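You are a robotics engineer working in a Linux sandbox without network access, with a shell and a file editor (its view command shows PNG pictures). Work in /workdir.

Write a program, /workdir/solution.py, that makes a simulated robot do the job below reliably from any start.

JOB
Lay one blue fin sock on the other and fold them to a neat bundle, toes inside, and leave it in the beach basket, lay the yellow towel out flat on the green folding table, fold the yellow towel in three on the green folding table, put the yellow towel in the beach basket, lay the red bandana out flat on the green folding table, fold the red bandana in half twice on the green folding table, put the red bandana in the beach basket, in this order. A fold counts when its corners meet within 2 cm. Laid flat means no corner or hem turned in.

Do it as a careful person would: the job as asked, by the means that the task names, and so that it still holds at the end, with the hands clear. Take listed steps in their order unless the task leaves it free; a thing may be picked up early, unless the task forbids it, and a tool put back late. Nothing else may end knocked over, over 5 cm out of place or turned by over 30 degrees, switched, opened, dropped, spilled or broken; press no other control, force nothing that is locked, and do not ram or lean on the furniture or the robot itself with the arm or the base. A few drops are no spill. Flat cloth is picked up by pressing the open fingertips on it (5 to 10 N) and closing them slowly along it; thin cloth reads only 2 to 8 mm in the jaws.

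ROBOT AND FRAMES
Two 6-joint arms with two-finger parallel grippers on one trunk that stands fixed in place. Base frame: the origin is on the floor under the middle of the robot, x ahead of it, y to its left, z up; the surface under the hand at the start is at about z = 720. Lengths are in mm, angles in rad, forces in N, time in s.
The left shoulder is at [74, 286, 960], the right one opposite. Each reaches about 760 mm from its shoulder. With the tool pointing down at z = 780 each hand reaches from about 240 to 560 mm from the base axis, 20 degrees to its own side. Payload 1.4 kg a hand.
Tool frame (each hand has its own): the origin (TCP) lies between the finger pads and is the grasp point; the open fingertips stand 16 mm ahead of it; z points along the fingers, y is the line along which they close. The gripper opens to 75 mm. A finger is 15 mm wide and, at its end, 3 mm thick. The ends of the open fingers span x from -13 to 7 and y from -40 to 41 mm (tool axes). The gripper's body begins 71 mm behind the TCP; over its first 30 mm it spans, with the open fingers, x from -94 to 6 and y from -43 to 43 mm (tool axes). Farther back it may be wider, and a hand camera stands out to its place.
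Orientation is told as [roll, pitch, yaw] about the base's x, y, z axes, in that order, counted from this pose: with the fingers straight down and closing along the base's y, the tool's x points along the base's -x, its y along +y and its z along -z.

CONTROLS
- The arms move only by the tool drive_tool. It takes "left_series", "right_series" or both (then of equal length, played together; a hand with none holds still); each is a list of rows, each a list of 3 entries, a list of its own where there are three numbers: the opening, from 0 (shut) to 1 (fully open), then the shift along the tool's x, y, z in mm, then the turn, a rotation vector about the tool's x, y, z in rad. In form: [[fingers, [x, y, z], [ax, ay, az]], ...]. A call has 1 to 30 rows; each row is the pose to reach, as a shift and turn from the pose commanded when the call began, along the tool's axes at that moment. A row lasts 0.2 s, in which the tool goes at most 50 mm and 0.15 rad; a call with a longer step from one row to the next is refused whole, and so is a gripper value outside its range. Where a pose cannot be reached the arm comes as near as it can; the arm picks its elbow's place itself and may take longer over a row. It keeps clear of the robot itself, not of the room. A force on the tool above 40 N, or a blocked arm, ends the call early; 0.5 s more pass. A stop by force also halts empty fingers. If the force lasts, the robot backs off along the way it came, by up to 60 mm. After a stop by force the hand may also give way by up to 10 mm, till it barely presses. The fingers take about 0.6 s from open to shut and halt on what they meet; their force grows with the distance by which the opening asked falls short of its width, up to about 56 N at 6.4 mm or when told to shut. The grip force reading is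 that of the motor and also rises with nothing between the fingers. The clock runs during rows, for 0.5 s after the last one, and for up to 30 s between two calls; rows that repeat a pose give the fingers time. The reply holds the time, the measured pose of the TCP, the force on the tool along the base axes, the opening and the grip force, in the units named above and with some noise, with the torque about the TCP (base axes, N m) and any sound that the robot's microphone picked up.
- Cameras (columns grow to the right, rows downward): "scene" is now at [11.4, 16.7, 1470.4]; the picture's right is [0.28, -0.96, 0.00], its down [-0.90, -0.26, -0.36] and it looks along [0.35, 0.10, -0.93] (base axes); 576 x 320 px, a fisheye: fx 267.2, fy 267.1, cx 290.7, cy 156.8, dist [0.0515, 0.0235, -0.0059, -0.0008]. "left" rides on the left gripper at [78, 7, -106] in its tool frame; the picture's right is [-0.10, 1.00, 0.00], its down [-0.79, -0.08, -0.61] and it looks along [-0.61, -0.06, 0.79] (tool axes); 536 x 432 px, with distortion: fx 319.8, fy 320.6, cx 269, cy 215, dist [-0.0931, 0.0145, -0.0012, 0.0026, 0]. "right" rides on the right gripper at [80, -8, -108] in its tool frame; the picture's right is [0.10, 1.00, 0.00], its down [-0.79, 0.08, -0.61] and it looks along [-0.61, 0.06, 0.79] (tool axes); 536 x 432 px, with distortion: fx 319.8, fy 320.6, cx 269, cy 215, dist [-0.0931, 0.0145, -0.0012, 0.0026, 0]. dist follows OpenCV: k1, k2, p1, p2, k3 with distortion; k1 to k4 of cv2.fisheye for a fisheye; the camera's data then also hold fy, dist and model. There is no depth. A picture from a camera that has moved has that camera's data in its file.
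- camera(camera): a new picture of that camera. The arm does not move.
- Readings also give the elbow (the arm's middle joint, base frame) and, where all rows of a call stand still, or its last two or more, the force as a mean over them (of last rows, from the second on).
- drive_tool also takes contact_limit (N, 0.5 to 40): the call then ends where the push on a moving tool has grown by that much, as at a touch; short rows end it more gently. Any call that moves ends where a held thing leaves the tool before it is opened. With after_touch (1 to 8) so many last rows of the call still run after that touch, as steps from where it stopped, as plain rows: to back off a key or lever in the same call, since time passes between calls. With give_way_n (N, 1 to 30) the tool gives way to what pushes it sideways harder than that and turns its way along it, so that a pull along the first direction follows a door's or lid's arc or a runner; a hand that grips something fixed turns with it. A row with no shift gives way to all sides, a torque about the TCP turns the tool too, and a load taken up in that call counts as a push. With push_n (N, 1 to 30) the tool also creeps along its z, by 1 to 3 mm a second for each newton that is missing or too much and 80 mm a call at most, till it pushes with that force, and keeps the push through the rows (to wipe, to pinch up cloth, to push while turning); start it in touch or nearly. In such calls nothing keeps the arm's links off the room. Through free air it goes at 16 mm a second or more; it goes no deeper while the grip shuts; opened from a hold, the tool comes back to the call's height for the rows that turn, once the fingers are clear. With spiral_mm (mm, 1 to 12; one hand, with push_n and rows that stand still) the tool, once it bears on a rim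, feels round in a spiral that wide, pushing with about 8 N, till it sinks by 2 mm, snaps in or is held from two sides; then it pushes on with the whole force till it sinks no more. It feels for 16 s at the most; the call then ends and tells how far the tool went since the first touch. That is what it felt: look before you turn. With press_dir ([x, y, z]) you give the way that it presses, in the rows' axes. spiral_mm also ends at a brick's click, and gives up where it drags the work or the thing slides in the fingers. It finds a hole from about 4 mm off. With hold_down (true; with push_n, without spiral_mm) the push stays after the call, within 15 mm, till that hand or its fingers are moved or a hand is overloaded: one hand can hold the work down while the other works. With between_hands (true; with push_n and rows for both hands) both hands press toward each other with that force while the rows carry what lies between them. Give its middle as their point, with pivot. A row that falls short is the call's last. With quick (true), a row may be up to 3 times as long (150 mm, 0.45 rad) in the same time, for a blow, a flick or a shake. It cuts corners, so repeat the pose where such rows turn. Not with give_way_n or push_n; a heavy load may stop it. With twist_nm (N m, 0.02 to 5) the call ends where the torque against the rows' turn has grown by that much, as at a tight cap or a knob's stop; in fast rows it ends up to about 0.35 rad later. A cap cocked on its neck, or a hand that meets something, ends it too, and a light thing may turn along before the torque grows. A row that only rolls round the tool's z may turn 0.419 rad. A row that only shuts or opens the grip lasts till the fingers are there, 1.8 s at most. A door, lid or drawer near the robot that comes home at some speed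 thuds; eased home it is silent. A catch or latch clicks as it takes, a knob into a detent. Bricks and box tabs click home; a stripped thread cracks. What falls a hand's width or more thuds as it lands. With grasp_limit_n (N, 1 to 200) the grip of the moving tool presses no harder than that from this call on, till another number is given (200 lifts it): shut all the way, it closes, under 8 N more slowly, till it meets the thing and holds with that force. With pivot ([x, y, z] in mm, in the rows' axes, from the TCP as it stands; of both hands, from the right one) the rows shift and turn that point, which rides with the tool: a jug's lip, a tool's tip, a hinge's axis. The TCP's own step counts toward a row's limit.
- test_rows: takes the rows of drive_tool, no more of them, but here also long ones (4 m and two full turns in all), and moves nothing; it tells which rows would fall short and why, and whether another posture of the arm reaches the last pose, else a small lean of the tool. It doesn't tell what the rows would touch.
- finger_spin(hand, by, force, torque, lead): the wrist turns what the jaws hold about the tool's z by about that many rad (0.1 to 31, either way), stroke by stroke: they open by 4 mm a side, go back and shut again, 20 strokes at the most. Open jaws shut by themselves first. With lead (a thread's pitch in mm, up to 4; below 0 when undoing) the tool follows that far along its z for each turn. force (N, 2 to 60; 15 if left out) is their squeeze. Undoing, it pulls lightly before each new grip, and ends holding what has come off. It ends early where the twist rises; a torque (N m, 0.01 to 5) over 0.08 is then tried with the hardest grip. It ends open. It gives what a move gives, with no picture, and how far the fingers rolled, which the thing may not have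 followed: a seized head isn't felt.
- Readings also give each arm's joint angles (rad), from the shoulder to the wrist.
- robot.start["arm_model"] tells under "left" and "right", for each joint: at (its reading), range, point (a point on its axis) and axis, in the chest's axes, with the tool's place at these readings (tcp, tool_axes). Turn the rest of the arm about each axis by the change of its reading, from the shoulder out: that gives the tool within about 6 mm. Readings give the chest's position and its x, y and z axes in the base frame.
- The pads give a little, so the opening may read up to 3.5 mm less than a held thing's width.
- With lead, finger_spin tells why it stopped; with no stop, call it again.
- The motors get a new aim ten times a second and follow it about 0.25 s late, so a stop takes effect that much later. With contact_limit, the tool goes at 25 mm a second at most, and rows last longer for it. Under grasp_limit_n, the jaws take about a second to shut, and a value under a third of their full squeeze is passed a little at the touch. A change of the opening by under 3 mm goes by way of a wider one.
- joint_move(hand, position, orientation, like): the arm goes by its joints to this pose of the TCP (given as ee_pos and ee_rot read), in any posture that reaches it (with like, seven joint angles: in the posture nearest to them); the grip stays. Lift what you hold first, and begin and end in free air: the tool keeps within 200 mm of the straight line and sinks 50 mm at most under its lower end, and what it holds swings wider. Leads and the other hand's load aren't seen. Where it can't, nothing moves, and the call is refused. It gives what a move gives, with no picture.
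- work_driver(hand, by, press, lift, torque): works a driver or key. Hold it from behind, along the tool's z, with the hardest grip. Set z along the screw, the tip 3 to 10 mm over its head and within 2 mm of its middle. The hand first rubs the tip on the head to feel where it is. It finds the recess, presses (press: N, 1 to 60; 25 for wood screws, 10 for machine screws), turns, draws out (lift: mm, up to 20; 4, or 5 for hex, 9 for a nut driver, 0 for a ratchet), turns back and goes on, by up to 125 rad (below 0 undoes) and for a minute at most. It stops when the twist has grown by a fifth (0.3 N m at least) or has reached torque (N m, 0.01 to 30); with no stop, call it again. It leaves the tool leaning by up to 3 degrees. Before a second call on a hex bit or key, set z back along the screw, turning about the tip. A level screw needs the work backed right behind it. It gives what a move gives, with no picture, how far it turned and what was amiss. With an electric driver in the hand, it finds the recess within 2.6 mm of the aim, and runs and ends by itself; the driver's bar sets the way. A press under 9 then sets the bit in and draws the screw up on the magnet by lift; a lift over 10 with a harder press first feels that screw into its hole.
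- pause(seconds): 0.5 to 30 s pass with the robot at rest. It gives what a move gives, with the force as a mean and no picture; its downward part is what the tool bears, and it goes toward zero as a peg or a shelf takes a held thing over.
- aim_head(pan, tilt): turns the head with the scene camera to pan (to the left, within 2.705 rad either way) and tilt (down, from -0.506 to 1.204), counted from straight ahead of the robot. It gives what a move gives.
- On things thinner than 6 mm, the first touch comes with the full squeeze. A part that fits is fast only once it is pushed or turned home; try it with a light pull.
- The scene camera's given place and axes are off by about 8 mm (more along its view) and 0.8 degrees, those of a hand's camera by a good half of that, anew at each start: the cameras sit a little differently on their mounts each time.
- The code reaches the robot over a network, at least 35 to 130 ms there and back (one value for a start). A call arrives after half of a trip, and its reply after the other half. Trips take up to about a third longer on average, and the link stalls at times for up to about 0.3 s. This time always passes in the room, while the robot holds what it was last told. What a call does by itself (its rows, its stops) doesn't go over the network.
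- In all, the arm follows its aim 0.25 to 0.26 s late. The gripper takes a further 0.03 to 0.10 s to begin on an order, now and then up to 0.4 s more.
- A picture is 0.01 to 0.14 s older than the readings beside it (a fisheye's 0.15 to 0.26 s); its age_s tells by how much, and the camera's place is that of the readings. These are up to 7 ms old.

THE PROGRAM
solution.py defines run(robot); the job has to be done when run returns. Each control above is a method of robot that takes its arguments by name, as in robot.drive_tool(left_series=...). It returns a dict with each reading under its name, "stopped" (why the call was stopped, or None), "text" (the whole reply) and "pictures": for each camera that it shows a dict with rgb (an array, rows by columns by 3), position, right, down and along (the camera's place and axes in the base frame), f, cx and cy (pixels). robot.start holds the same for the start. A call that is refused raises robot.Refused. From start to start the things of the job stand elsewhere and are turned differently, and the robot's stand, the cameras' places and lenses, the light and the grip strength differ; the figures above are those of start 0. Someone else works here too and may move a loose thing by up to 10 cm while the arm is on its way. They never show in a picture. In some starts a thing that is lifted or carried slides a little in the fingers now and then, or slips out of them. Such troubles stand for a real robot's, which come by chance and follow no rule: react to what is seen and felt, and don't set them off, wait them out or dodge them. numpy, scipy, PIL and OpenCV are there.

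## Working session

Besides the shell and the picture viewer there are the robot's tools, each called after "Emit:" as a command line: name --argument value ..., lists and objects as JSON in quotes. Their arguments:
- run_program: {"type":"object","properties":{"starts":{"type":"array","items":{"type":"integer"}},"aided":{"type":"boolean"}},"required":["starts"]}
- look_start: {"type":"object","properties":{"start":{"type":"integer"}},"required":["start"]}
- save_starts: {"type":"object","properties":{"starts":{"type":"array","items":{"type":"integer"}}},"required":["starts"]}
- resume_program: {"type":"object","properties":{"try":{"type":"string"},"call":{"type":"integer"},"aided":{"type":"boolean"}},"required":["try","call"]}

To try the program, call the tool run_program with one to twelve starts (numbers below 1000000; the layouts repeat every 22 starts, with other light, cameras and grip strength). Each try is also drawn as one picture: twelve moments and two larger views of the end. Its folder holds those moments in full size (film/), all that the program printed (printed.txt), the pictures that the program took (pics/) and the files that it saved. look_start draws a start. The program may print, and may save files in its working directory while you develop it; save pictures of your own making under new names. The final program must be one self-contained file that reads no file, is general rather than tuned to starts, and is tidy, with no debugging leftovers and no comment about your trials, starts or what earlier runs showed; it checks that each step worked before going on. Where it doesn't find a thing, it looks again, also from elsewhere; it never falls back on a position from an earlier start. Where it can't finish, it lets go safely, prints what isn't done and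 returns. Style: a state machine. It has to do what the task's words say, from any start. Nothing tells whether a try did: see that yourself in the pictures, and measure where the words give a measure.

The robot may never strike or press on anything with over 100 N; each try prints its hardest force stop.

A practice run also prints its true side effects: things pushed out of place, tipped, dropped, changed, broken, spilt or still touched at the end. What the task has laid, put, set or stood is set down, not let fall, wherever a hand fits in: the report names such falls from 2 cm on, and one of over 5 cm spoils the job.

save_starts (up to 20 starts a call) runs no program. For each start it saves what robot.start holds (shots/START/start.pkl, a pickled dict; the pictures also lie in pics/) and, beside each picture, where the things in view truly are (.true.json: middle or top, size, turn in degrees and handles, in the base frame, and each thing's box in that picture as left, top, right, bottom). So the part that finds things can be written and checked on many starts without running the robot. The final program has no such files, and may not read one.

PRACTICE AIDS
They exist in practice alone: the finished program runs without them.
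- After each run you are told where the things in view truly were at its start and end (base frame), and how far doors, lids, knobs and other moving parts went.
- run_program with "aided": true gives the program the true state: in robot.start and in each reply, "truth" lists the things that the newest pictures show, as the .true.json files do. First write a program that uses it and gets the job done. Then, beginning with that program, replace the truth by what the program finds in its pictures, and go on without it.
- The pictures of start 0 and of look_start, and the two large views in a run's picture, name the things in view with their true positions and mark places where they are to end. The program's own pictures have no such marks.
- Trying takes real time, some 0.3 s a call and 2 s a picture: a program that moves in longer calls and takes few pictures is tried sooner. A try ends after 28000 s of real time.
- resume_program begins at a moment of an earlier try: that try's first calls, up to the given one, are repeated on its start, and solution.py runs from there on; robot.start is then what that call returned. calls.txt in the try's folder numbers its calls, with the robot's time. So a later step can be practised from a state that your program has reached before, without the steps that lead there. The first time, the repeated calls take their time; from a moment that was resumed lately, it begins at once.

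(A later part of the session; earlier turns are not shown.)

```bash
cd /workdir && cat src/e_bench.py src/f_socks.py dev/common.py dev/debug.py dev/exp2.py
```

```text
# ---------------------------------------------------------------- the table and what the hands do on it

TRAVEL_HEIGHT = 150.0
PINCH_TILT = 0.62
PINCH_FORCE = 7.0


def run_through(flags, index):
    """The first and last index of the longest run of true flags that comes near index."""
    labels, count = ndimage.label(flags)
    runs = [np.nonzero(labels == i + 1)[0] for i in range(count)]
    runs = [run for run in runs if run[0] - 30 < index < run[-1] + 30 and len(run) > 100]
    if not runs:
        raise Setback("the green table is not in view")
    return max(runs, key=len)[[0, -1]]


def find_table(chart, basket):
    """The table's top, as far as it is seen, up to the basket's outer side."""
    green = chart.mask("green")
    xs, ys = chart.grid[0, :, 0], chart.grid[:, 0, 1]
    near, far = run_through(green[abs(ys) < 400].mean(0) > 0.25, np.searchsorted(xs, 400))
    side = np.sign(basket.centre[1])
    covered = (green | (basket.inside(chart.grid) > -25))[:, near:far].mean(1) > 0.15
    right, left = run_through(covered & (side * ys < (side * basket.corners()[:, 1]).max()), np.searchsorted(ys, 0))
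    low, high = np.array([xs[near], ys[right]]), np.array([xs[far], ys[left]])
    return Rect((low + high) / 2, 0.0, high - low)


def find_basket(chart):
    """The basket's teal rim round its weave, on a chart drawn at the rim's height."""
    r, g, b = cv2.GaussianBlur(chart.image, (0, 0), 1).transpose(2, 0, 1)
    teal = (b - r) / (r + g + b + 0.3) * chart.seen
    rim = cv2.GaussianBlur(np.clip(cv2.morphologyEx(teal, cv2.MORPH_TOPHAT, disc(12 / chart.step)), 0, 0.15),
                           (0, 0), 4 / chart.step) * shrunk(chart.seen, 3)
    weave = shrunk(grown(chart.mask("tan"), 1), 1)
    parts = pieces(grown(shrunk(weave, 20 / chart.step), 20 / chart.step), 45000 / chart.step**2)
    guesses = [Rect.around(chart.grid[part]) for part in parts]
    fits = [fitted_rim(chart, rim, guess) for guess in guesses if guess.size.max() < 600]
    strength, basket = max(fits, key=lambda fit: fit[0], default=(0.0, None))
    note("rim", [round(f[0], 3) for f in fits])  # dbg
    if strength < 0.08:
        raise Setback("the basket is not in view")
    return basket


def fitted_rim(chart, rim, guess):
    """Moves each side of a guessed rectangle onto the strongest line beside it."""
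    best = (-1.0, None)
    shifts = np.arange(-20, 36, 2.0)
    for angle in guess.angle + np.radians(np.arange(-4, 4.1, 0.5)):
        axes = Rect(guess.centre, angle, guess.size).axes
        total, sides = 0.0, np.zeros((2, 2))
        for i, j in itertools.product(range(2), range(2)):
            offsets = (2 * j - 1) * (guess.size[i] / 2 + shifts)
            along = np.linspace(-0.4, 0.4, 60)[:, None] * guess.size[1 - i] * axes[1 - i]
            strength = chart.at(rim, guess.centre + offsets[:, None, None] * axes[i] + along).mean(1)
            total, sides[i, j] = total + strength.max(), offsets[strength.argmax()]
        if total > best[0]:
            best = total, Rect(guess.centre + sides.mean(1) @ axes, angle, sides[:, 1] - sides[:, 0])
    return best


def pinch_pose(hand, xy, closing, gap, slack=0.8):
    """The handiest pose that pinches at xy with jaws closing along closing, give or take slack (rad)."""
    best = (math.inf, None)
    if dist(xy, ARM_BASE[hand]) > 690:
        return None
    for off in sorted(np.arange(-slack, slack + 0.01, 0.2), key=abs):
        for flip in (0.5, -0.5):
            twist = wrap(heading(closing) + flip * math.pi + off - outward(hand, xy))
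            if abs(twist) < 1.9 and abs(off) + 0.1 * abs(twist) < best[0]:
                pose = stance(hand, xy, 0, outward(hand, xy) + twist, gap=gap, max_tilt=PINCH_TILT)
                if pose is not None and within_reach(hand, altered(pose, height=70), 6.0):
                    cost = abs(off) + 0.1 * abs(twist) + 0.6 * abs(pose[TILT])
                    best = min(best, (cost, pose), key=lambda option: option[0])
    return best[1]


class Bench:
    """The table, the basket, and the basic handgrips."""

    RIM_HEIGHT = 40.0

    def __init__(self, rig):
        self.rig = rig
        self.table = None
        self.basket = None

    # -- getting about

    def arc(self, hand, start, goal, count=8):
        """Poses from start to goal, swinging round the arm's base."""
        ends = []
        for pose in (start, goal):
            bearing = outward(hand, pose)
            ends.append([dist(pose[:2], ARM_BASE[hand]), bearing, pose[Z], wrap(pose[YAW] - bearing), *pose[TILT:]])
        return [np.array([*(ARM_BASE[hand] + radius * direction(bearing)), z, bearing + twist, *rest])
                for radius, bearing, z, twist, *rest in np.linspace(*ends, count + 1)[1:]]

    def travel(self, goals, clearance=TRAVEL_HEIGHT):
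        """Takes empty hands to these poses, over everything that lies on the table."""
        paths = {}
        for hand, goal in goals.items():
            start = self.rig.pose(hand)
            if abs(goal - start).max() > 1e-3:
                floor = TABLE_Z + clearance
                high, over = (altered(pose, rise=max(0.0, floor - pose[Z])) for pose in (start, goal))
                paths[hand] = [high] + self.arc(hand, high, over) + [goal]
        if paths:
            self.rig.move(paths, speed=420.0, turn_rate=1.3, quick=True)

    def park(self, hands=HANDS, wide=False):
        """Swings the arms out of the head camera's view of the table."""
        bearing = 1.45 if wide else 0.55
        self.travel({hand: stance(hand, ARM_BASE[hand] + 270 * direction(bearing * SIDE[hand]), 215, gap=50)
                     for hand in hands})
        for hand in hands:
            self.rig.anchor(hand)

    # -- looking

    def overview(self, pan=0.0, height=3.0):
        low, _, high, _ = self.table.corners(margin=30)
        return Chart(self.rig.look_from_head(pan), low, high, 2.0, height)

    def survey(self):
        """Finds the table and the basket."""
        self.park(wide=True)
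        views = [self.rig.look_from_head(pan) for pan in (0.6, -0.6, 0.0)][::-1]
        level, at_rim = ([Chart(view, (120, -1150), (1050, 1150), 3.0, height) for view in views]
                         for height in (0.0, self.RIM_HEIGHT))
        for charts in (level, at_rim):
            for other in charts[1:]:
                charts[0].complete_with(other)
        self.basket = find_basket(at_rim[0])
        self.table = find_table(level[0], self.basket)
        note("table", self.table.centre, self.table.size, "basket", self.basket.centre, self.basket.size, self.basket.angle)  # dbg
        show("survey", at_rim[0], [self.basket.corners(), self.table.corners()])  # dbg

    def on_table(self, chart):
        """The cells of a chart that show the table's top rather than the basket or the floor."""
        rim = self.basket.corners(margin=6)
        lean = 1 + self.RIM_HEIGHT / 700
        shadow = cv2.convexHull(np.vstack([rim, rim * lean]).astype(np.float32))[:, 0]
        return (self.table.inside(chart.grid) > -8) & ~chart.polygon(shadow) & chart.seen

    def close_look(self, hand, xy, radius=150.0, height=3.0):
        return Chart(self.rig.look_from_hand(hand), xy - radius, xy + radius, 1.0, height)

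    def viewpoint(self, hand, target, height=200.0, twist=0.0):
        """A pose from which the hand's camera sees the target clear of the fingers."""
        yaw = outward(hand, target) + twist
        for tilt in np.arange(-0.25, 1.0, 0.05):
            camera = tool_axes([0, 0, 0, 0.0, tilt, 0.0, 0]) @ [75.0, 0.0, -123.0]
            back = (height + camera[2]) * math.tan(tilt + 0.36) + camera[0]
            pose = stance(hand, target - back * direction(yaw), height, yaw, tilt, JAW, max_tilt=tilt, min_tilt=tilt)
            if pose is not None:
                return pose
        return None

    def calibrate(self):
        """Matches the hands to the head camera, by the socks' outlines and light touches on the table."""
        rig = self.rig
        self.park(wide=True)
        rig.mounts["scene"] = np.zeros(6)
        scene = rig.look_from_head()
        chart = Chart(scene, *self.table.corners()[[0, 2]], 2.0, Calibration.LEVEL - TABLE_Z)
        socks = chart.patches("blue", 8000, self.on_table(chart))
        if not socks:
            raise Setback("the socks are not in view")
        calibration = Calibration(scene, socks)
        middle = np.mean([sock.centre for sock in socks], axis=0)
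        bare = chart.grid[chart.depth(grown(chart.mask("green"), 2) & self.on_table(chart)) > 60][::7]
        for hand in HANDS:
            arm = rig.arms[hand]
            shots = [(middle, 260, 0.0), (middle, 230, -0.8), (middle, 230, 0.8), (middle - [70, 0], 130, 0.0),
                     (middle + [90, 0], 150, 0.4 * SIDE[hand]), (middle, 190, -0.3 * SIDE[hand]), (middle, 330, 0.0)]
            poses = [self.viewpoint(hand, *shot) for shot in shots]
            for pose in [pose for pose in poses if pose is not None][:5]:
                self.travel({hand: pose}, clearance=130)
                rig.wait(0.5)
                calibration.add_picture(arm, rig.snapshot(hand), "blue")
            for wish, tilt in (((280, 130 * SIDE[hand]), 0.0), ((570, 130 * SIDE[hand]), 0.45)):
                spots = (stance(hand, xy, 25, tilt=tilt, max_tilt=PINCH_TILT, gap=10)
                         for xy in bare[np.argsort(dist(bare, wish))][:300])
                pose = next((pose for pose in spots if pose is not None), None)
                if pose is not None:
                    self.travel({hand: pose})
                    if self.touch(hand, pose):
                        calibration.add_touch(arm)
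            self.park([hand])
        if calibration.solve() > 3.0:
            raise Setback("the cameras do not agree on where the socks lie")
        calibration.apply(rig)

    def touch(self, hand, pose):
        """Lowers the fingertips until the table holds them up."""
        for height in (-5, -12, -19, -26):
            self.rig.move({hand: altered(pose, height=height)}, speed=60)
            level = self.rig.arms[hand].tip()[2]
            if level - (TABLE_Z + height) > 9:
                return True
        return False

    # -- gripping

    def settle(self, goals, speed=120.0, tolerance=2.5):
        """Moves to these poses and takes out the sideways error that the joints' friction leaves."""
        self.rig.move(goals, speed)
        errors = {hand: goal[:2] - self.rig.arms[hand].tip()[:2] for hand, goal in goals.items()}
        return {hand: altered(goal, goal[:2] + np.clip(errors[hand], -8, 8) * (dist(errors[hand], 0) > tolerance))
                for hand, goal in goals.items()}

    def pinch(self, poses, thickness, force=PINCH_FORCE):
        """Presses the open fingertips on the cloth under these poses and closes them slowly along it."""
        rig = self.rig
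        poses = self.settle({hand: altered(pose, height=thickness + 14) for hand, pose in poses.items()})
        free = {hand: rig.arms[hand].force[2] for hand in poses}
        poses = {hand: altered(pose, height=thickness - 8) for hand, pose in poses.items()}
        for _ in range(3):
            rig.move(poses, speed=50)
            lack = {hand: force - (rig.arms[hand].force[2] - np.clip(free[hand], -1.5, 1.5)) for hand in poses}
            if max(lack.values()) < 1.5:
                break
            poses = {hand: altered(pose, rise=-np.clip(1.6 * lack[hand], -2, 6)) for hand, pose in poses.items()}
        note("pinch", {h: (rig.arms[h].tip().round(), rig.arms[h].force, round(rig.pose(h)[Z] - TABLE_Z)) for h in poses})  # dbg
        rig.play({hand: [altered(rig.pose(hand), gap=share * pose[GAP]) for share in (0.75, 0.5, 0.25, 0.0)]
                  for hand, pose in poses.items()})
        note("  width", {h: rig.arms[h].width for h in poses})  # dbg

    def release(self, hands, gap=30.0, away=None):
        """Opens the hands and lifts them off, after drawing them back by away."""
        paths = {}
        for hand in hands:
            opened = altered(self.rig.pose(hand), gap=min(JAW, self.rig.arms[hand].width + gap))
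            back = altered(opened, opened[:2] + (0 if away is None else away[hand]), rise=25)
            paths[hand] = [opened, back, altered(back, rise=50)]
        self.rig.move({hand: path[0] for hand, path in paths.items()}, speed=70)
        self.rig.move({hand: path[1:] for hand, path in paths.items()}, speed=120)
# ---------------------------------------------------------------- socks

class Sock:
    """A flat sock, or a stacked pair: two straight limbs that meet at the heel."""

    def __init__(self, patch):
        self.patch = patch
        cells = patch.chart.grid[patch.mask]
        axis = np.linalg.eigh(np.cov(cells.T))[1][:, 1]
        run = (cells - patch.centre) @ axis
        limbs = []
        for share in (run / run.max(), run / run.min()):
            way = axis * np.sign(share @ run)
            limb = cells[share > 0.1]
            for _ in range(3):
                back = (limb @ way).max() - limb @ way
                inner, outer = limb[(back > 90) & (back < 135)].mean(0), limb[(back > 15) & (back < 60)].mean(0)
                way = unit(outer - inner)
            back = (limb @ way).max() - limb @ way
            limbs.append(((back < 22).sum(), outer + way * ((limb - outer) @ way).max(), way))
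        (_, self.toe, self.foot), (_, self.cuff, self.leg) = sorted(limbs, key=lambda limb: limb[0])
        self.ankle = cells[abs(run) < 12].mean(0)
        self.length = dist(self.toe, self.ankle) + dist(self.cuff, self.ankle)
import debug, traceback, pickle
START=int(os.getcwd().split('start')[-1].split('_')[0]) if 'start' in os.getcwd() else -1
def corners(name): return np.array(debug.truth(name)[0]['own_corners'])
def snap(b,name,pan=0.0):
    c=b.overview(pan); show(name,c,[],[np.array(t['own_corners']) for k in('yellow','red','blue') for t in debug.truth(k) or []]); return c
def setup(robot):
    b=Bench(Rig(robot)); f=f'/workdir/dev/cache/{START}.pkl'
    if os.path.exists(f):
        b.rig.mounts,E,b.table,b.basket=pickle.load(open(f,'rb')); b.table=Rect(*b.table); b.basket=Rect(*b.basket)
        for h,a in b.rig.arms.items(): a.errors=E[h]; a.resync()
        b.park()
    else:
        b.survey(); b.calibrate(); b.survey()
        pickle.dump((b.rig.mounts,{h:a.errors for h,a in b.rig.arms.items()},*[(r.centre,r.angle,r.size) for r in (b.table,b.basket)]),open(f,'wb'))
    return b
def toss(b,xy,to=None,h=None,z=0):
    to=b.basket.centre-[70,0] if to is None else to
    h=h or ('right' if b.basket.centre[1]<0 else 'left'); p=stance(h,xy,z,gap=60); b.travel({h:altered(p,height=60)}); b.rig.move({h:altered(p,height=z-6)},speed=120); b.rig.play({h:[altered(p,height=z-6,gap=0)]})
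    q=stance(h,to,250); b.rig.move({h:[altered(p,height=250,gap=0),q,stance(h,to,60)]},speed=240); b.rig.move({h:altered(b.rig.pose(h),gap=60)})
def run(robot):
    robot=debug.Proxy(robot)
    try: experiment(robot)
    except Exception: note(traceback.format_exc()[-600:].replace('\n',' | ').replace('  ','').replace('^','').replace('~',''))
    note('real',debug.time.time()-debug.S['t0'])
"""development aids: log file, annotated pictures, robot proxy"""
import os, time, pickle, numpy as np, cv2
np.set_printoptions(suppress=True, precision=2, linewidth=220)
S = dict(n=0, t=0.0, truth={}, k=0, live=False, t0=time.time(), log=[], quiet=False)
def note(*a, level=1):
    line = '[%d %.0fs] ' % (S['n'], S['t']) + ' '.join(('%.2f' % x) if isinstance(x, (float, np.floating)) else str(x).replace('\n', '') for x in a)
    if not S['live']:
        if level < 2 and not S['quiet']: print(line)
        return
    open('full.txt', 'a').write(line + '\n')
    if level < 2: open('log.txt', 'a').write(line + '\n')
COL = [(255, 0, 255), (255, 255, 0), (0, 140, 255), (255, 255, 255), (0, 0, 0), (0, 255, 0)]
def draw(chart, lines=(), points=(), size=None, text=''):
    im = (chart.image * 130).clip(0, 255).astype('u1')[..., ::-1].copy()
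    im[~chart.seen] = im[~chart.seen] // 2 + np.array([50, 0, 50], 'u1')
    k = chart.step if size is None else size / max(im.shape[:2])
    im = cv2.resize(im, None, fx=k, fy=k, interpolation=cv2.INTER_LINEAR)
    P = lambda p: np.round((chart.cells(np.asarray(p, float)[..., :2]) + 0.5) * k - 0.5).astype(np.int32)
    for i, l in enumerate(lines):
        if l is not None and len(l): cv2.polylines(im, [P(l)], True, COL[i % 6], 1)
    for i, p in enumerate(points):
        if p is not None and len(p):
            for q in np.atleast_2d(p): cv2.circle(im, tuple(int(v) for v in P(q)), 3, COL[i % 6], -1)
    im = np.ascontiguousarray(im.transpose(1, 0, 2)[::-1, ::-1])
    cv2.putText(im, text, (3, 16), 0, 0.55, (255, 255, 255), 1, cv2.LINE_AA)
    return im
def show(name, chart, lines=(), points=()):
    if not S['live']:
        S['last'] = draw(chart, lines, points, text=name); return
    os.makedirs('dbg', exist_ok=True); S['k'] += 1
    cv2.imwrite('dbg/%03d_%04d_%s.jpg' % (S['k'], S['n'], name.replace(' ', '_')), draw(chart, lines, points, text='%d %s' % (S['n'], name)))
def truth(name):
    return S['truth'].get(name)
class Proxy:
    def __init__(self, robot, n=0):
        self.r = robot; self.start = robot.start; self.Refused = robot.Refused; S['live'] = True; S['n'] = n; self.last = robot.start
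        self.eat(robot.start)
    def eat(self, r):
        if 'time' in r: S['t'] = r['time']; self.last = r
        T = {}
        for t in r.get('truth', []) or []:
            if 'own_corners' in t: T.setdefault(t['name'].split()[0], []).append(t)
        S['truth'].update(T)
    def __getattr__(self, name):
        def f(**kw):
            r = getattr(self.r, name)(**kw); S['n'] += 1; self.eat(r)
            if r.get('stopped'): note('STOPPED', r['stopped'])
            if name == 'camera':
                os.makedirs('meta', exist_ok=True)
                c = kw['camera']
                pickle.dump(dict(camera=c, picture={k: v for k, v in r['pictures'][c].items() if k != 'rgb'}, truth=r.get('truth'),
                                 reply={k: v for k, v in self.last.items() if k not in ('pictures', 'text', 'truth')}), open('meta/%04d.pkl' % S['n'], 'wb'))
            else:
                extra = [l for l in r['text'].split('\n') if not l.startswith(('left_', 'right_', 'chest', 'head', 'time', 'left joints allow', 'right joints allow'))]
                if extra: note('TEXT', extra)
            return r
        return f
def tid(name,p):
    d=dist(corners(name)[:,:2],p); return int(d.argmin()) if d.min()<22 else None
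def spot(h,c,mode):
    if mode=='across': return pinch_pose(h,c.point+24*c.inward,perp(c.inward),40)
    return pinch_pose(h,c.point+24*c.inward,c.inward,36)
def grip(b,h,c,name,mode):
    rig=b.rig; p=spot(h,c,mode); b.travel({h:altered(p,height=75,gap=70)})
    ch=b.close_look(h,c.point); cs=[k for q in ch.patches(name,1500) for k in q.corners()]
    k=min(cs,key=lambda k:dist(k.point,c.point),default=c)
    if dist(k.point,c.point)<30 and spot(h,k,mode) is not None: p=spot(h,k,mode)
    note('corner',c.point,k.point,'sq',c.squareness(),k.squareness(),k.angle,k.crook,k.blunt,'true',corners(name)[dist(corners(name)[:,:2],k.point).argmin()],'pose',p,'dyaw',wrap(p[YAW]-heading(k.inward)))
    show('grip',ch,[],[k.point,p[:2],corners(name)])
    rig.move({h:altered(p,height=50)}); b.pinch({h:p},5 if name=='yellow' else 2); rig.snapshot(h)
    rig.move({h:altered(p,height=80,gap=0)},speed=100); rig.snapshot(h)
    d=dist(corners(name),rig.arms[h].tip()); note('held',rig.arms[h].width,d)
    return int(d.argmin()) if d.min()<45 else None
def experiment(robot):
    b=setup(robot); rig=b.rig; snap(b,'s')
    name,mode={11:('yellow','across'),10:('yellow','along'),6:('yellow','across'),14:('red','across'),4:('red','along'),20:('red','across')}[START]
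    for t in debug.truth('blue'): toss(b,np.array(t['centre'][:2])-[0,15])
    holder=None; hid=None
    for it in range(7):
        b.park([h for h in HANDS if h!=holder]); ch=b.overview(); P=ch.patches(name,3000,b.on_table(ch))[0]
        opts=[]
        for c in P.corners():
            for h in HANDS:
                if h!=holder and spot(h,c,mode) is not None and (holder is None or arms_gap(*[(rig.pose(x) if x==holder else spot(h,c,mode)) for x in HANDS])>20):
                    i=tid(name,c.point)
                    opts.append((c.squareness()+(i is not None and i!=hid)+0.7*(None not in(i,hid) and (i-hid)%2==1)-dist(c.point,ARM_BASE[h])/5000,h,c,i))
        show('opts',ch,[P.outline],[[o[2].point for o in opts],corners(name)]); note('opts',[(round(o[0],2),o[1][0],o[3]) for o in opts])
        _,h,c,i=max(opts,key=lambda o:o[0]); i=grip(b,h,c,name,mode)
        if i is None and rig.arms[h].width<0.35: b.release([h]); continue
        if holder and None not in(i,hid) and ((i-hid)%2==1 or it>3): break
        if holder: rig.move({holder:altered(rig.pose(holder),height=20)}); b.release([holder]); b.park([holder])
        holder,hid=h,i; s=SIDE[h]
        rig.move({h:[stance(h,rig.pose(h)[:2],250) if rig.pose(h)[0]>330 else altered(rig.pose(h),height=200),stance(h,(430,-120*s),620)]},speed=240); rig.snapshot('scene')
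        note('hang',rig.arms[h].width,dist(corners(name),rig.arms[h].tip()))
        rig.move({h:[stance(h,(420,60*s),330),stance(h,(410,250*s),70)]},speed=200)
    d=200
    while d<700:
        rig.move({h:stance(h,(500,SIDE[h]*d/2),500,yaw=-0.5*SIDE[h]) for h in HANDS})
        m=dist(*[a.tip() for a in rig.arms.values()]); note('stretch',d,m,[(a.force,a.width) for a in rig.arms.values()])
        if d-m>14: break
        d+=30
    d=m; snap(b,'stretched'); C=corners(name); note(C,dist(C,np.roll(C,1,0)))
    rig.move({h:[stance(h,(x,SIDE[h]*d/2),z,yaw=-0.5*SIDE[h]) for x,z in((620,470),(430,200),(280,30),(250,8))] for h in HANDS},speed=180)
    b.release(HANDS); b.park(); snap(b,'laid'); C=corners(name); note(C,dist(C,np.roll(C,1,0)),debug.truth(name)[0]['lies_open'])
    for h in HANDS:
        b.travel({h:b.viewpoint(h,np.array([340,80*SIDE[h]]),220)}); rig.snapshot(h); b.park([h])
```

```bash
cd /workdir && cat dev/lg; for s in 10 4; do echo == $s; W=230 dev/lg runs/007_start$s/log.txt; done; ls runs/007_start10/dbg runs/007_start4/dbg
```

```text
#!/bin/sh
sed -E 's/array\(//g; s/np\.float64\(//g; s/\.([], ])/\1/g; s/ +/ /g; s/\[ /[/g; s/[(),'"'"']//g' "$@" | cut -c1-${W:-260}
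== 10
[2 4s] anchor left True [0.42 0.29 0.58]
[3 4s] anchor right True [-0.36 1.55 -0.09]
[12 12s] rim [np.float320.263 np.float320.016]
[12 12s] table [537 -5.5] [660 1155] basket [442.36 -421.68] [401.5 289.9] 0.09
[58 65s] calib [0.5 0.6 0.4 0.7 0.6 0.7 0.5 0.7 1.2 0.8] 20 [5 11 -5 -4 8 -1 0 -0 4 -81 -25 10 -15 4 4 -3 4 -7 4 4 1 4 4 -33 -7 -12 17 -11 -0 -5 -1 2 -2 -14 -1 -0 1]
[68 76s] rim [np.float320.271 np.float320.025]
[68 76s] table [526.5 -20.5] [645 1149] basket [426.88 -434.25] [401.11 291.17] 0.09
[83 109s] opts [0.01 l None 0.37 l None 1.31 l 3 1.22 r 3]
[85 112s] corner [219.99 277.86] [219.99 277.86] sq 0.34 0.34 1.45 3.22 5.19 true [214 265 754] pose [238.23 293.44 720 -0.86 -0.12 0 36 ] dyaw -1.57
[88 116s] pinch {left: [240 294 730] [-1.5 -2.8 17.9] -3}
[89 118s] width {left: 6.2}
[92 120s] held 5.90 [132.26 241.45 206.11 26.52]
[94 124s] hang 5.70 [396.92 489.36 188.09 26.29]
[97 130s] opts [1.86 r 0]
[99 132s] corner [484.12 -109.4 ] [480.77 -109.25] sq 0.26 0.30 1.24 1.75 7.47 true [483 -95 723] pose [467.38 -89.33 720 0.59 0 0 36 ] dyaw -1.57
[104 138s] pinch {right: [468 -89 724] [-4.6 -1.8 6.3] -15}
[105 144s] width {right: 8.3}
[108 146s] held 4.90 [14.24 137.93 250.29 324.98]
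[109 150s] stretch 200 205.45 [[-2.3 1.8 -3.2] 5.8 [-1.5 -0.3 -2.2] 4.8]
[110 150s] stretch 230 233.19 [[1.5 -0.7 1.8] 5.8 [1.8 0.6 2.2] 4.8]
[111 151s] stretch 260 261.09 [[1.8 -1.8 3.6] 5.8 [1.1 1  1.1] 4.8]
[112 152s] stretch 290 289.35 [[2.8 -1.6 2.8] 5.8 [0.6 1.4 1.2] 4.8]
[113 153s] stretch 320 321.77 [[-2.1 -0.8 -2.7] 5.8 [-1.7 0  -2.4] 4.8]
[114 153s] stretch 350 348.66 [[1.8 -0.7 0.6] 5.8 [0.2 1.4 1.7] 4.8]
[115 154s] stretch 380 378.50 [[0.6 -0.4 1.4] 5.8 [0.1 0.9 -0.9] 4.8]
[116 155s] stretch 410 395.42 [[0  -2.6 -0.7] 5.8 [-2.7 2.6 -3.3] 4.8]
[118 156s] [[512 -191 1227] [478 -202 957] [474 246 1031] [502 172 1217]] [363.28 272.35 454.09 202.13]
[124 169s] [[180 -210 730] [385 -236 723] [504 240 724] [232 239 723]] [452.06 206.76 490.65 272 ] 0.83
[130 176s] real 406.14
== 4
[2 4s] anchor left True [-0.46 -0.44 0.22]
[3 4s] anchor right True [-0.15 0.08 -1.12]
[12 13s] rim [np.float320.321 np.float320.018]
[12 13s] table [517.5 -14.5] [633 1137] basket [551.41 -424.82] [392.42 287.98] -0.08
[57 68s] calib [0.7 0.4 0.4 0.5 0.5 0.6 0.5 0.5 1.2 0.7] 20 [3 4 -4 11 -4 4 -2 6 -16 -10 -5 51 -6 1 0 -5 -3 3 -3 -7 1 5 -1 -41 79 -11 -89 4 2 -12 -0 0 1 -6 -3 -3 1]
[67 79s] rim [np.float320.319 np.float320.021]
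[67 79s] table [526.5 -13 ] [645 1152] basket [558.37 -428.67] [400.18 289.81] -0.08
[82 117s] opts [0.08 l None 0.03 l None 0.92 l 1]
[84 119s] corner [529.92 182.55] [525.21 174.44] sq 0.02 0.02 0.80 1.07 7.90 true [528 172 731] pose [538.54 194.4 720 -0.59 0.08 0 36 ] dyaw -1.57
[89 125s] pinch {left: [540 194 723] [-1.6 0  4.4] -15}
[90 127s] width {left: 1.9}
[93 129s] held 1.90 [160.42 14.81 196.66 289.6 ]
[95 133s] hang 1.80 [386.72 14.81 421.44 577.22]
[98 139s] opts [0.42 r None 0.07 r None]
[100 142s] corner [484.34 -160.9 ] [476.95 -165.15] sq 0.51 0.62 1.49 1.75 5.44 true [461 -155 721] pose [459.13 -149.07 720 0.84 0 0 36 ] dyaw -1.57
[105 148s] pinch {right: [460 -148 719] [-1.6 -1  5.9] -16}
[106 155s] width {right: 2.6}
[109 157s] held 2.60 [95.58 400.46 230.96 32.86]
[115 167s] hang 2.60 [335.17 537.67 395.22 36.84]
[118 173s] opts [0.72 l None 0.59 l None 2.22 l 2]
[120 176s] corner [347.67 -22.39] [345.38 -28.81] sq 0.60 0.39 1.93 1.25 3.87 true [351 -25 722] pose [369.38 -29.12 720 -1.58 0 0 36 ] dyaw -1.57
[124 181s] pinch {left: [372 -30 727] [-2.4 3.2 6.8] -12}
[125 188s] width {left: 1.9}
[128 190s] held 2.00 [89.97 202.13 47.28 230.1 ]
[134 200s] hang 2.00 [286.37 364.07 24.46 227.67]
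[137 206s] opts [-0.08 r None 0.3 r None]
[139 210s] corner [399.52 -29.81] [396.52 -25.47] sq 0.39 0.21 1.52 3.58 9.31 true [411 4 748] pose [418.73 -16.39 720 1.96 0 0 36 ] dyaw 1.57
[144 216s] pinch {right: [424 -11 724] [-0.8 -1.2 6.5] -16}
[145 222s] width {right: 2.5}
[148 224s] held 2.50 [58.12 81.25 223.94 71.03]
[154 236s] hang 2.50 [288.95 69.15 324.81 409.68]
[157 242s] opts [0.28 l None 1.68 l 2 0.49 l None]
[159 245s] corner [377.64 -10.86] [381.81 -11.66] sq 0.77 0.57 1.70 2.37 1.64 true [382 -14 726] pose [405.04 -17.7 720 -1.83 0 0 36 ] dyaw -1.57
[164 251s] pinch {left: [405 -20 724] [-1.5 -0.7 5.4] -15}
[165 253s] width {left: 2.7}
[168 255s] held 2.60 [107.76 183.87 23.55 122.48]
[174 266s] hang 2.60 [434.45 255.84 21.22 381.41]
[177 272s] opts [0.06 r None 2.03 r 1 0.29 r None]
[179 276s] corner [351.95 14.23] [352.46 21.69] sq 0.42 0.19 1.96 2.99 4.10 true [356 10 730] pose [376.28 24.7 720 1.7 0 0 36 ] dyaw 1.57
[184 281s] pinch {right: [378 28 726] [-1.7 0.2 7.1] -14}
[185 288s] width {right: 0.0}
[188 290s] held 0.00 [76.26 81.05 216.63 88.14]
[193 298s] opts [0.01 r None 2.28 r 1 0.05 r None]
[195 301s] corner [327.15 10.13] [328.2 13.04] sq 0.67 0.93 1.65 0.32 2.24 true [334 8 728] pose [349.05 24.93 720 2.09 0 0 36 ] dyaw 1.57
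[199 306s] pinch {right: [348 26 722] [-2.7 -2.6 6.3] -12}
[200 313s] width {right: 2.4}
[203 315s] held 2.40 [74.62 16.59 224.37 102.24]
[204 319s] stretch 200 199.85 [[-1.8 2  -2.7] 2.6 [-0.8 1.3 -0.6] 2.4]
[205 320s] stretch 230 229.13 [[1.7 -1.1 2.3] 2.6 [0.1 -0.3 -0.2] 2.4]
[206 321s] stretch 260 257.87 [[2.4 -1.3 1.9] 2.6 [1.5 0.9 1.9] 2.4]
[207 322s] stretch 290 279.72 [[1  -1.4 0.4] 2.6 [1.2 0.9 0.9] 2.4]
[208 322s] stretch 320 287.95 [[-1.4 -2.4 -1.3] 2.6 [-1.8 3  -3.3] 2.4]
[210 323s] [[525 -143 840] [510 -128 1215] [488 118 1241] [503 185 848]] [328.83 375.6 248.35 398.95]
[216 336s] [[558 -142 723] [254 -125 739] [277 102 739] [513 168 721]] [313.26 304.9 228.16 245.72] 0.61
[222 344s] real 893.84
runs/007_start10/dbg:
001_0012_survey.jpg
002_0068_survey.jpg
003_0070_s.jpg
004_0083_opts.jpg
005_0085_grip.jpg
006_0097_opts.jpg
007_0099_grip.jpg
008_0118_stretched.jpg
009_0124_laid.jpg

runs/007_start4/dbg:
001_0012_survey.jpg
002_0067_survey.jpg
003_0069_s.jpg
004_0082_opts.jpg
005_0084_grip.jpg
006_0098_opts.jpg
007_0100_grip.jpg
008_0118_opts.jpg
009_0120_grip.jpg
010_0137_opts.jpg
011_0139_grip.jpg
012_0157_opts.jpg
013_0159_grip.jpg
014_0177_opts.jpg
015_0179_grip.jpg
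016_0193_opts.jpg
017_0195_grip.jpg
018_0210_stretched.jpg
019_0216_laid.jpg
```

```bash
cd /workdir && for s in 11 6 14 20; do echo == $s; W=170 dev/lg runs/007_start$s/log.txt | grep -v stretch | grep -v pinch; done
```

```text
== 11
[2 4s] anchor left True [0.01 -0.05 1.68]
[3 4s] anchor right True [-0.29 -0.99 1.24]
[12 13s] rim [np.float320.333 np.float320.007]
[12 13s] table [537 2] [672 1176] basket [406.5 -444 ] [405 290] 0.00
[58 67s] calib [0.6 0.5 0.5 0.5 0.5 0.7 0.6 0.6 0.7 0.7] 20 [5 6 10 -6 11 -4 5 3 -9 14 -34 43 2 2 -0 -3 2 0 -9 7 5 0 6 -22 -9 7 -2 -9 -1 -0 -3 -2 -3 -3 -1 -1 1]
[68 77s] rim [np.float320.281 np.float320.007]
[68 77s] table [526.5 -16 ] [645 1152] basket [392.8 -450.4] [400.32 287.84] -0.00
[83 110s] opts [0.58 l None 0.07 l None 1.76 l 3 0.51 l None]
[85 112s] corner [231.63 356.97] [233.99 355.38] sq 0.79 0.80 1.50 0.79 4.71 true [237 355 723] pose [256.7 347.64 720 -0.33 -0.12 0 40 ] dyaw 0.00
[89 122s] width {left: 3.2}
[92 124s] held 3.10 [133.28 238.52 210.78 46.93]
[94 128s] hang 3.00 [340.1 377.69 82.95 28.05]
[97 134s] opts [0.1 r None 0.12 r None 0.31 r None 0.34 r None 1.47 r 0]
[99 137s] corner [411.41 -2.13] [409.44 3.81] sq 0.56 0.35 1.71 3.25 3.95 true [414 2 723] pose [407.35 27.72 720 1.66 0 0 40 ] dyaw 0.00
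[105 145s] width {right: 2.3}
[108 147s] held 2.30 [75.85 136.77 179.03 246.54]
[114 157s] hang 2.20 [313.96 161.23 192.12 353.23]
[117 163s] opts [0.41 l None 0.36 l None]
[119 166s] corner [392.29 58.87] [387.2 49.43] sq 0.50 0.48 1.92 0.54 1.71 true [414 18 727] pose [394.05 26.44 720 -1.28 0 0 40 ] dyaw 0.00
[124 178s] width {left: 0.1}
[127 180s] held 0.10 [159.21 162.58 204.15 75.04]
[132 186s] opts [0.51 l None 0.33 l None]
[134 189s] corner [390.87 60.94] [386.11 53.58] sq 0.60 0.58 1.83 1.14 3.32 true [414 23 724] pose [394.18 30.97 720 -1.23 0 0 40 ] dyaw 0.00
[139 201s] width {left: 8.6}
[142 203s] held 3.80 [159.33 165.86 203.88 24.7 ]
[148 213s] hang 3.70 [406.64 463.64 168.06 46.86]
[151 219s] opts [0.61 r None 0.15 r None 1.34 r 1]
[153 221s] corner [354.6 -41.14] [356.91 -40.97] sq 0.42 0.24 1.97 2.62 0.09 true [360 -42 724] pose [380.4 -36.08 720 0.21 0 0 40 ] dyaw 0.00
[157 227s] width {right: 8.6}
[160 229s] held 8.50 [74.41 72.96 216.71 292.62]
[166 245s] hang 7.70 [124.32 66.71 246.04 371.47]
[169 251s] opts [1.74 l 3]
[171 254s] corner [374.36 49.73] [378.22 46.74] sq 0.82 0.91 1.67 0.64 1.05 true [382 48 723] pose [398.18 33.41 720 -0.59 0 0 40 ] dyaw 0.00
[176 270s] width {left: 0.0}
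[179 272s] held 0.00 [286.06 283.39 168.8 76.84]
[184 278s] opts [1.68 l 3]
[186 281s] corner [379.9 59.68] [384.24 57.22] sq 0.76 0.95 1.58 0.58 1.81 true [388 57 723] pose [403.77 43.28 720 -0.62 0 0 40 ] dyaw -0.00
[191 306s] width {left: 1.0}
[194 308s] held 0.90 [290.97 290.91 171.53 74.77]
[200 319s] hang 0.90 [626.69 629.58 617.23 643.99]
[220 341s] [[502 -222 725] [394 -244 723] [477 -96 724] [394 65 723]] [306.65 110.24 169.69 181.14]
[226 353s] [[502 -222 725] [392 -243 723] [477 -96 724] [394 65 723]] [306.65 112 169.81 181.14] 0.36
[232 362s] real 842.09
== 6
[2 4s] anchor left True [-0.1 -0.53 -0.28]
[3 5s] anchor right True [0.41 -0.26 0.09]
[12 12s] rim [np.float320.31]
[12 12s] table [517.5 -10 ] [633 1158] basket [464.93 -439.17] [397.11 291.07] -0.02
[58 65s] calib [0.5 0.5 0.4 0.4 0.5 0.6 0.4 0.4 0.8 0.6] 20 [3 -1 4 9 8 0 1 2 -12 18 7 -51 -0 1 -1 2 -1 10 -9 3 -4 4 9 -27 -9 -27 -37 -10 3 -1 -8 3 -6 -6 -9 -2 1]
[68 76s] rim [np.float320.295]
[68 76s] table [523.5 -22 ] [645 1158] basket [474.5 -452 ] [400.25 292.52] -0.02
[83 112s] opts [1.22 l 1 0.53 l None 1.44 l 3 1.38 r 3]
[85 114s] corner [319.59 233.29] [321.42 234.09] sq 0.50 0.83 1.41 0.34 2.50 true [322 236 734] pose [331.71 255.77 720 1.13 0 0 40 ] dyaw 0.00
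[89 129s] width {left: 7.4}
[92 131s] held 7.00 [167.25 291.73 232.3 24.1 ]
[94 137s] hang 3.30 [391.89 460.21 125.07 25.8 ]
[97 143s] opts [0.52 r None]
[99 146s] corner [494.16 -91.51] [481.02 -89.39] sq 0.62 0.91 1.61 0.65 2.78 true [448 -76 723] pose [472.75 -66.86 720 1.92 0 0 40 ] dyaw 0.00
[105 159s] width {right: 0.6}
[107 160s] STOPPED stopped in row 5 right hand: the held thing left the tool; the commanded pose is now the measured one
[107 160s] TEXT [stopped in row 5 right hand: the held thing left the tool; the commanded pose is now the measured one]
[107 160s] File "solution.py" line 1047 in grip | rig.move{h:alteredpheight=80gap=0}speed=100; rig.snapshoth | | File "solution.py" line 557 in move | self.play{hand: [po
[107 160s] real 355.98
== 14
[2 4s] anchor left True [-0.34 -0.19 0.18]
[3 4s] anchor right True [0.01 0.41 0.97]
[12 12s] rim [np.float320.027 np.float320.277]
[12 12s] table [517.5 -28 ] [633 1164] basket [386.95 -462.69] [392.47 285.06] 0.03
[57 65s] calib [0.9 0.5 0.7 0.5 0.5 0.7 0.6 0.9 0.7 0.5] 20 [-1 0 -15 3 5 6 -3 7 -17 48 15 30 6 -1 -1 4 -5 -3 -12 0 0 11 -1 -14 51 -16 -23 7 -1 -3 1 -4 -8 -12 1 -4 1]
[67 76s] rim [np.float320.026 np.float320.27]
[67 76s] table [525 -31] [642 1182] basket [401.05 -476.2 ] [372 291] 0.02
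[82 113s] opts [1.48 l 3 0.13 l None 1.62 l 1]
[84 115s] corner [483.54 182.34] [488.69 181.57] sq 0.71 0.90 1.57 0.64 3.48 true [491 185 722] pose [503.63 200.35 720 0.9 0 0 40 ] dyaw 0.00
[89 126s] width {left: 0.0}
[92 128s] held 0.00 [158.63 69.69 181.89 295.38]
[97 134s] opts [0.17 l None 1.38 l 3 1.28 l 1]
[99 137s] corner [643.77 448.42] [641.11 443.5 ] sq 0.50 0.19 1.44 3.55 9.51 true [650 444 721] pose [633.22 420.83 720 1.04 0.6 0 40 ] dyaw 2.94
[105 149s] width {left: 3.3}
[108 151s] held 3.30 [142.33 257.01 124.47 16.91]
[110 156s] hang 3.20 [367.84 534.75 363.33 18.95]
[113 162s] opts [0.4 r None 0.21 r None]
[115 165s] corner [330.21 -124.85] [329.29 -119.05] sq 0.47 0.19 1.45 3.92 7.58 true [336 -80 723] pose [330.99 -95.11 720 1.5 0 0 40 ] dyaw 0.00
[121 177s] width {right: 1.0}
[123 178s] STOPPED stopped in row 4 right hand: the held thing left the tool; the commanded pose is now the measured one
[123 178s] TEXT [stopped in row 4 right hand: the held thing left the tool; the commanded pose is now the measured one]
[123 178s] File "solution.py" line 1047 in grip | rig.move{h:alteredpheight=80gap=0}speed=100; rig.snapshoth | | File "solution.py" line 557 in move | self.play{hand: [po
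[123 178s] real 368.89
== 20
[2 4s] anchor left True [0.52 -0.31 -0.07]
[3 4s] anchor right True [0.53 0.21 0.93]
[12 12s] rim [np.float320.326]
[12 12s] table [547.5 -140.5] [657 1149] basket [424.48 -567 ] [405 296] -0.01
[58 65s] calib [0.8 0.6 0.7 0.4 0.6 0.7 0.4 0.6 0.8 0.6] 20 [-2 11 -15 -9 -13 8 -7 -4 20 -14 7 76 4 -2 2 3 -2 -5 -5 7 6 5 -6 -26 -26 -12 -9 -13 0 -7 -2 3 -9 -6 3 0 1]
[68 76s] rim [np.float320.277]
[68 76s] table [528 -121] [642 1152] basket [398.96 -551.03] [400 290] -0.01
[83 114s] opts [1.55 l 3 0.34 l None 1.01 l 1 0.98 r 1]
[85 117s] corner [618.47 396.85] [618.78 396.44] sq 0.66 0.73 1.37 0.87 2.04 true [616 394 725] pose [619.59 372.46 720 1.2 0.6 0 40 ] dyaw 2.74
[91 133s] width {left: 2.2}
[94 135s] held 2.20 [151.06 294.16 167.03 25.23]
[96 141s] hang 2.20 [405.92 557.9 372.31 27.81]
[99 146s] opts [1.27 r 1 1.72 r 2 0.57 r None]
[101 149s] corner [330.42 55.04] [322.54 60.11] sq 0.11 0.48 1.86 1.21 5.15 true [341 68 721] pose [345.07 68.38 720 0.35 0 0 40 ] dyaw 0.00
[107 161s] width {right: 3.5}
[110 163s] held 3.50 [139.81 258.91 88.82 194.92]
[116 173s] hang 3.50 [117.16 310.57 130.59 183.66]
[119 178s] opts [0.99 l 3]
[121 182s] corner [444.25 -55.8 ] [445.84 -57.54] sq 0.09 0.13 1.09 2.29 7.57 true [442 -56 724] pose [458.25 -78.08 720 -1.03 0.32 0 40 ] dyaw 0.00
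[127 203s] width {left: 2.6}
[130 204s] held 1.70 [90.61 95.37 199.46 31.33]
[136 219s] hang 1.70 [364.36 489.38 305.89 31.84]
[139 224s] opts [0.5 r None 0.15 r None]
[141 227s] corner [559.81 -78.06] [561.13 -82.45] sq 0.61 0.91 1.53 0.61 2.94 true [502 -55 725] pose [551.93 -60.29 720 1.56 0.44 0 40 ] dyaw -0.40
[147 248s] width {right: 2.1}
[150 250s] held 2.10 [145.16 64.88 222.02 353.29]
[156 265s] hang 2.10 [363.29 54.89 285.19 467.31]
[159 270s] opts [0.16 l None 0.05 l None]
[161 273s] corner [542.85 40.81] [540.88 37.8 ] sq 0.27 0.25 2.00 1.62 4.60 true [448 -5 721] pose [516.99 35.59 720 0.09 0.24 0 40 ] dyaw -3.14
[167 285s] width {left: 1.9}
[170 286s] held 1.90 [110.32 304.34 157.13 126.01]
[176 296s] hang 1.90 [186.21 395.25 421.32 223.85]
[179 302s] opts [0.98 r 1 -0.0 r None]
[181 305s] corner [380.42 -31.14] [373.71 -24.07] sq 0.06 0.10 2.09 2.84 4.67 true [365 -26 734] pose [366.5 -1.18 720 1.88 0 0 40 ] dyaw 0.00
[187 321s] width {right: 0.0}
[190 323s] held 0.00 [166.75 66.37 79.09 186.04]
[195 331s] opts [1.06 r 1 0.08 r None]
[197 334s] corner [375.78 -41.28] [374.56 -34.51] sq 0.14 0.43 1.85 1.93 4.12 true [381 -31 736] pose [375.17 -10.52 720 1.55 0 0 40 ] dyaw 0.00
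[201 345s] width {right: 2.7}
[204 347s] held 2.70 [162.13 15.75 82.65 193.9 ]
[210 357s] hang 2.30 [314.09 18.59 327.1 468.53]
[230 379s] [[591 -289 920] [524 -353 1205] [570 -341 899] [495 -353 747]] [207.94 299.68 309.67 169.92]
[236 391s] [[553 -263 722] [240 -346 747] [569 -288 745] [607 -350 725]] [102.44 324.78 334.08 75.42] 0.28
[242 399s] real 939.23
```

```bash
cd /workdir && cat dev/sheet.py; python3 dev/sheet.py 520 3 runs/007_start10/dbg/00[4-9]* && cp tmp/a.png tmp/b.png && python3 dev/sheet.py 400 4 runs/007_start4/dbg/00[4-9]* runs/007_start4/dbg/01*
```

```text
"""sheet.py width cols files... -> tmp/a.png"""
import sys,cv2,numpy as np,os
w=int(sys.argv[1]); n=int(sys.argv[2]); ims=[]
for f in sys.argv[3:]:
    im=cv2.imread(f); k=w/im.shape[1]; ims.append((cv2.resize(im,(w,int(im.shape[0]*k)),interpolation=cv2.INTER_AREA if k<1 else cv2.INTER_CUBIC),f))
H=int(np.median([i.shape[0] for i,f in ims])); out=[]
for im,f in ims:
    if im.shape[0]>H: im=cv2.resize(im,(int(w*H/im.shape[0]),H),interpolation=cv2.INTER_AREA)
    o=np.zeros((H,w,3),'u1'); o[:im.shape[0],:im.shape[1]]=im
    t=f.split('start')[-1].split('/')[0]+' '+os.path.basename(f)[:-4]
    cv2.putText(o,t,(3,H-5),0,0.42,(0,0,0),3,cv2.LINE_AA); cv2.putText(o,t,(3,H-5),0,0.42,(255,255,255),1,cv2.LINE_AA); out.append(o)
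while len(out)%n: out.append(out[0]*0)
cv2.imwrite('/workdir/tmp/a.png',np.vstack([np.hstack(out[i:i+n]) for i in range(0,len(out),n)]))
```

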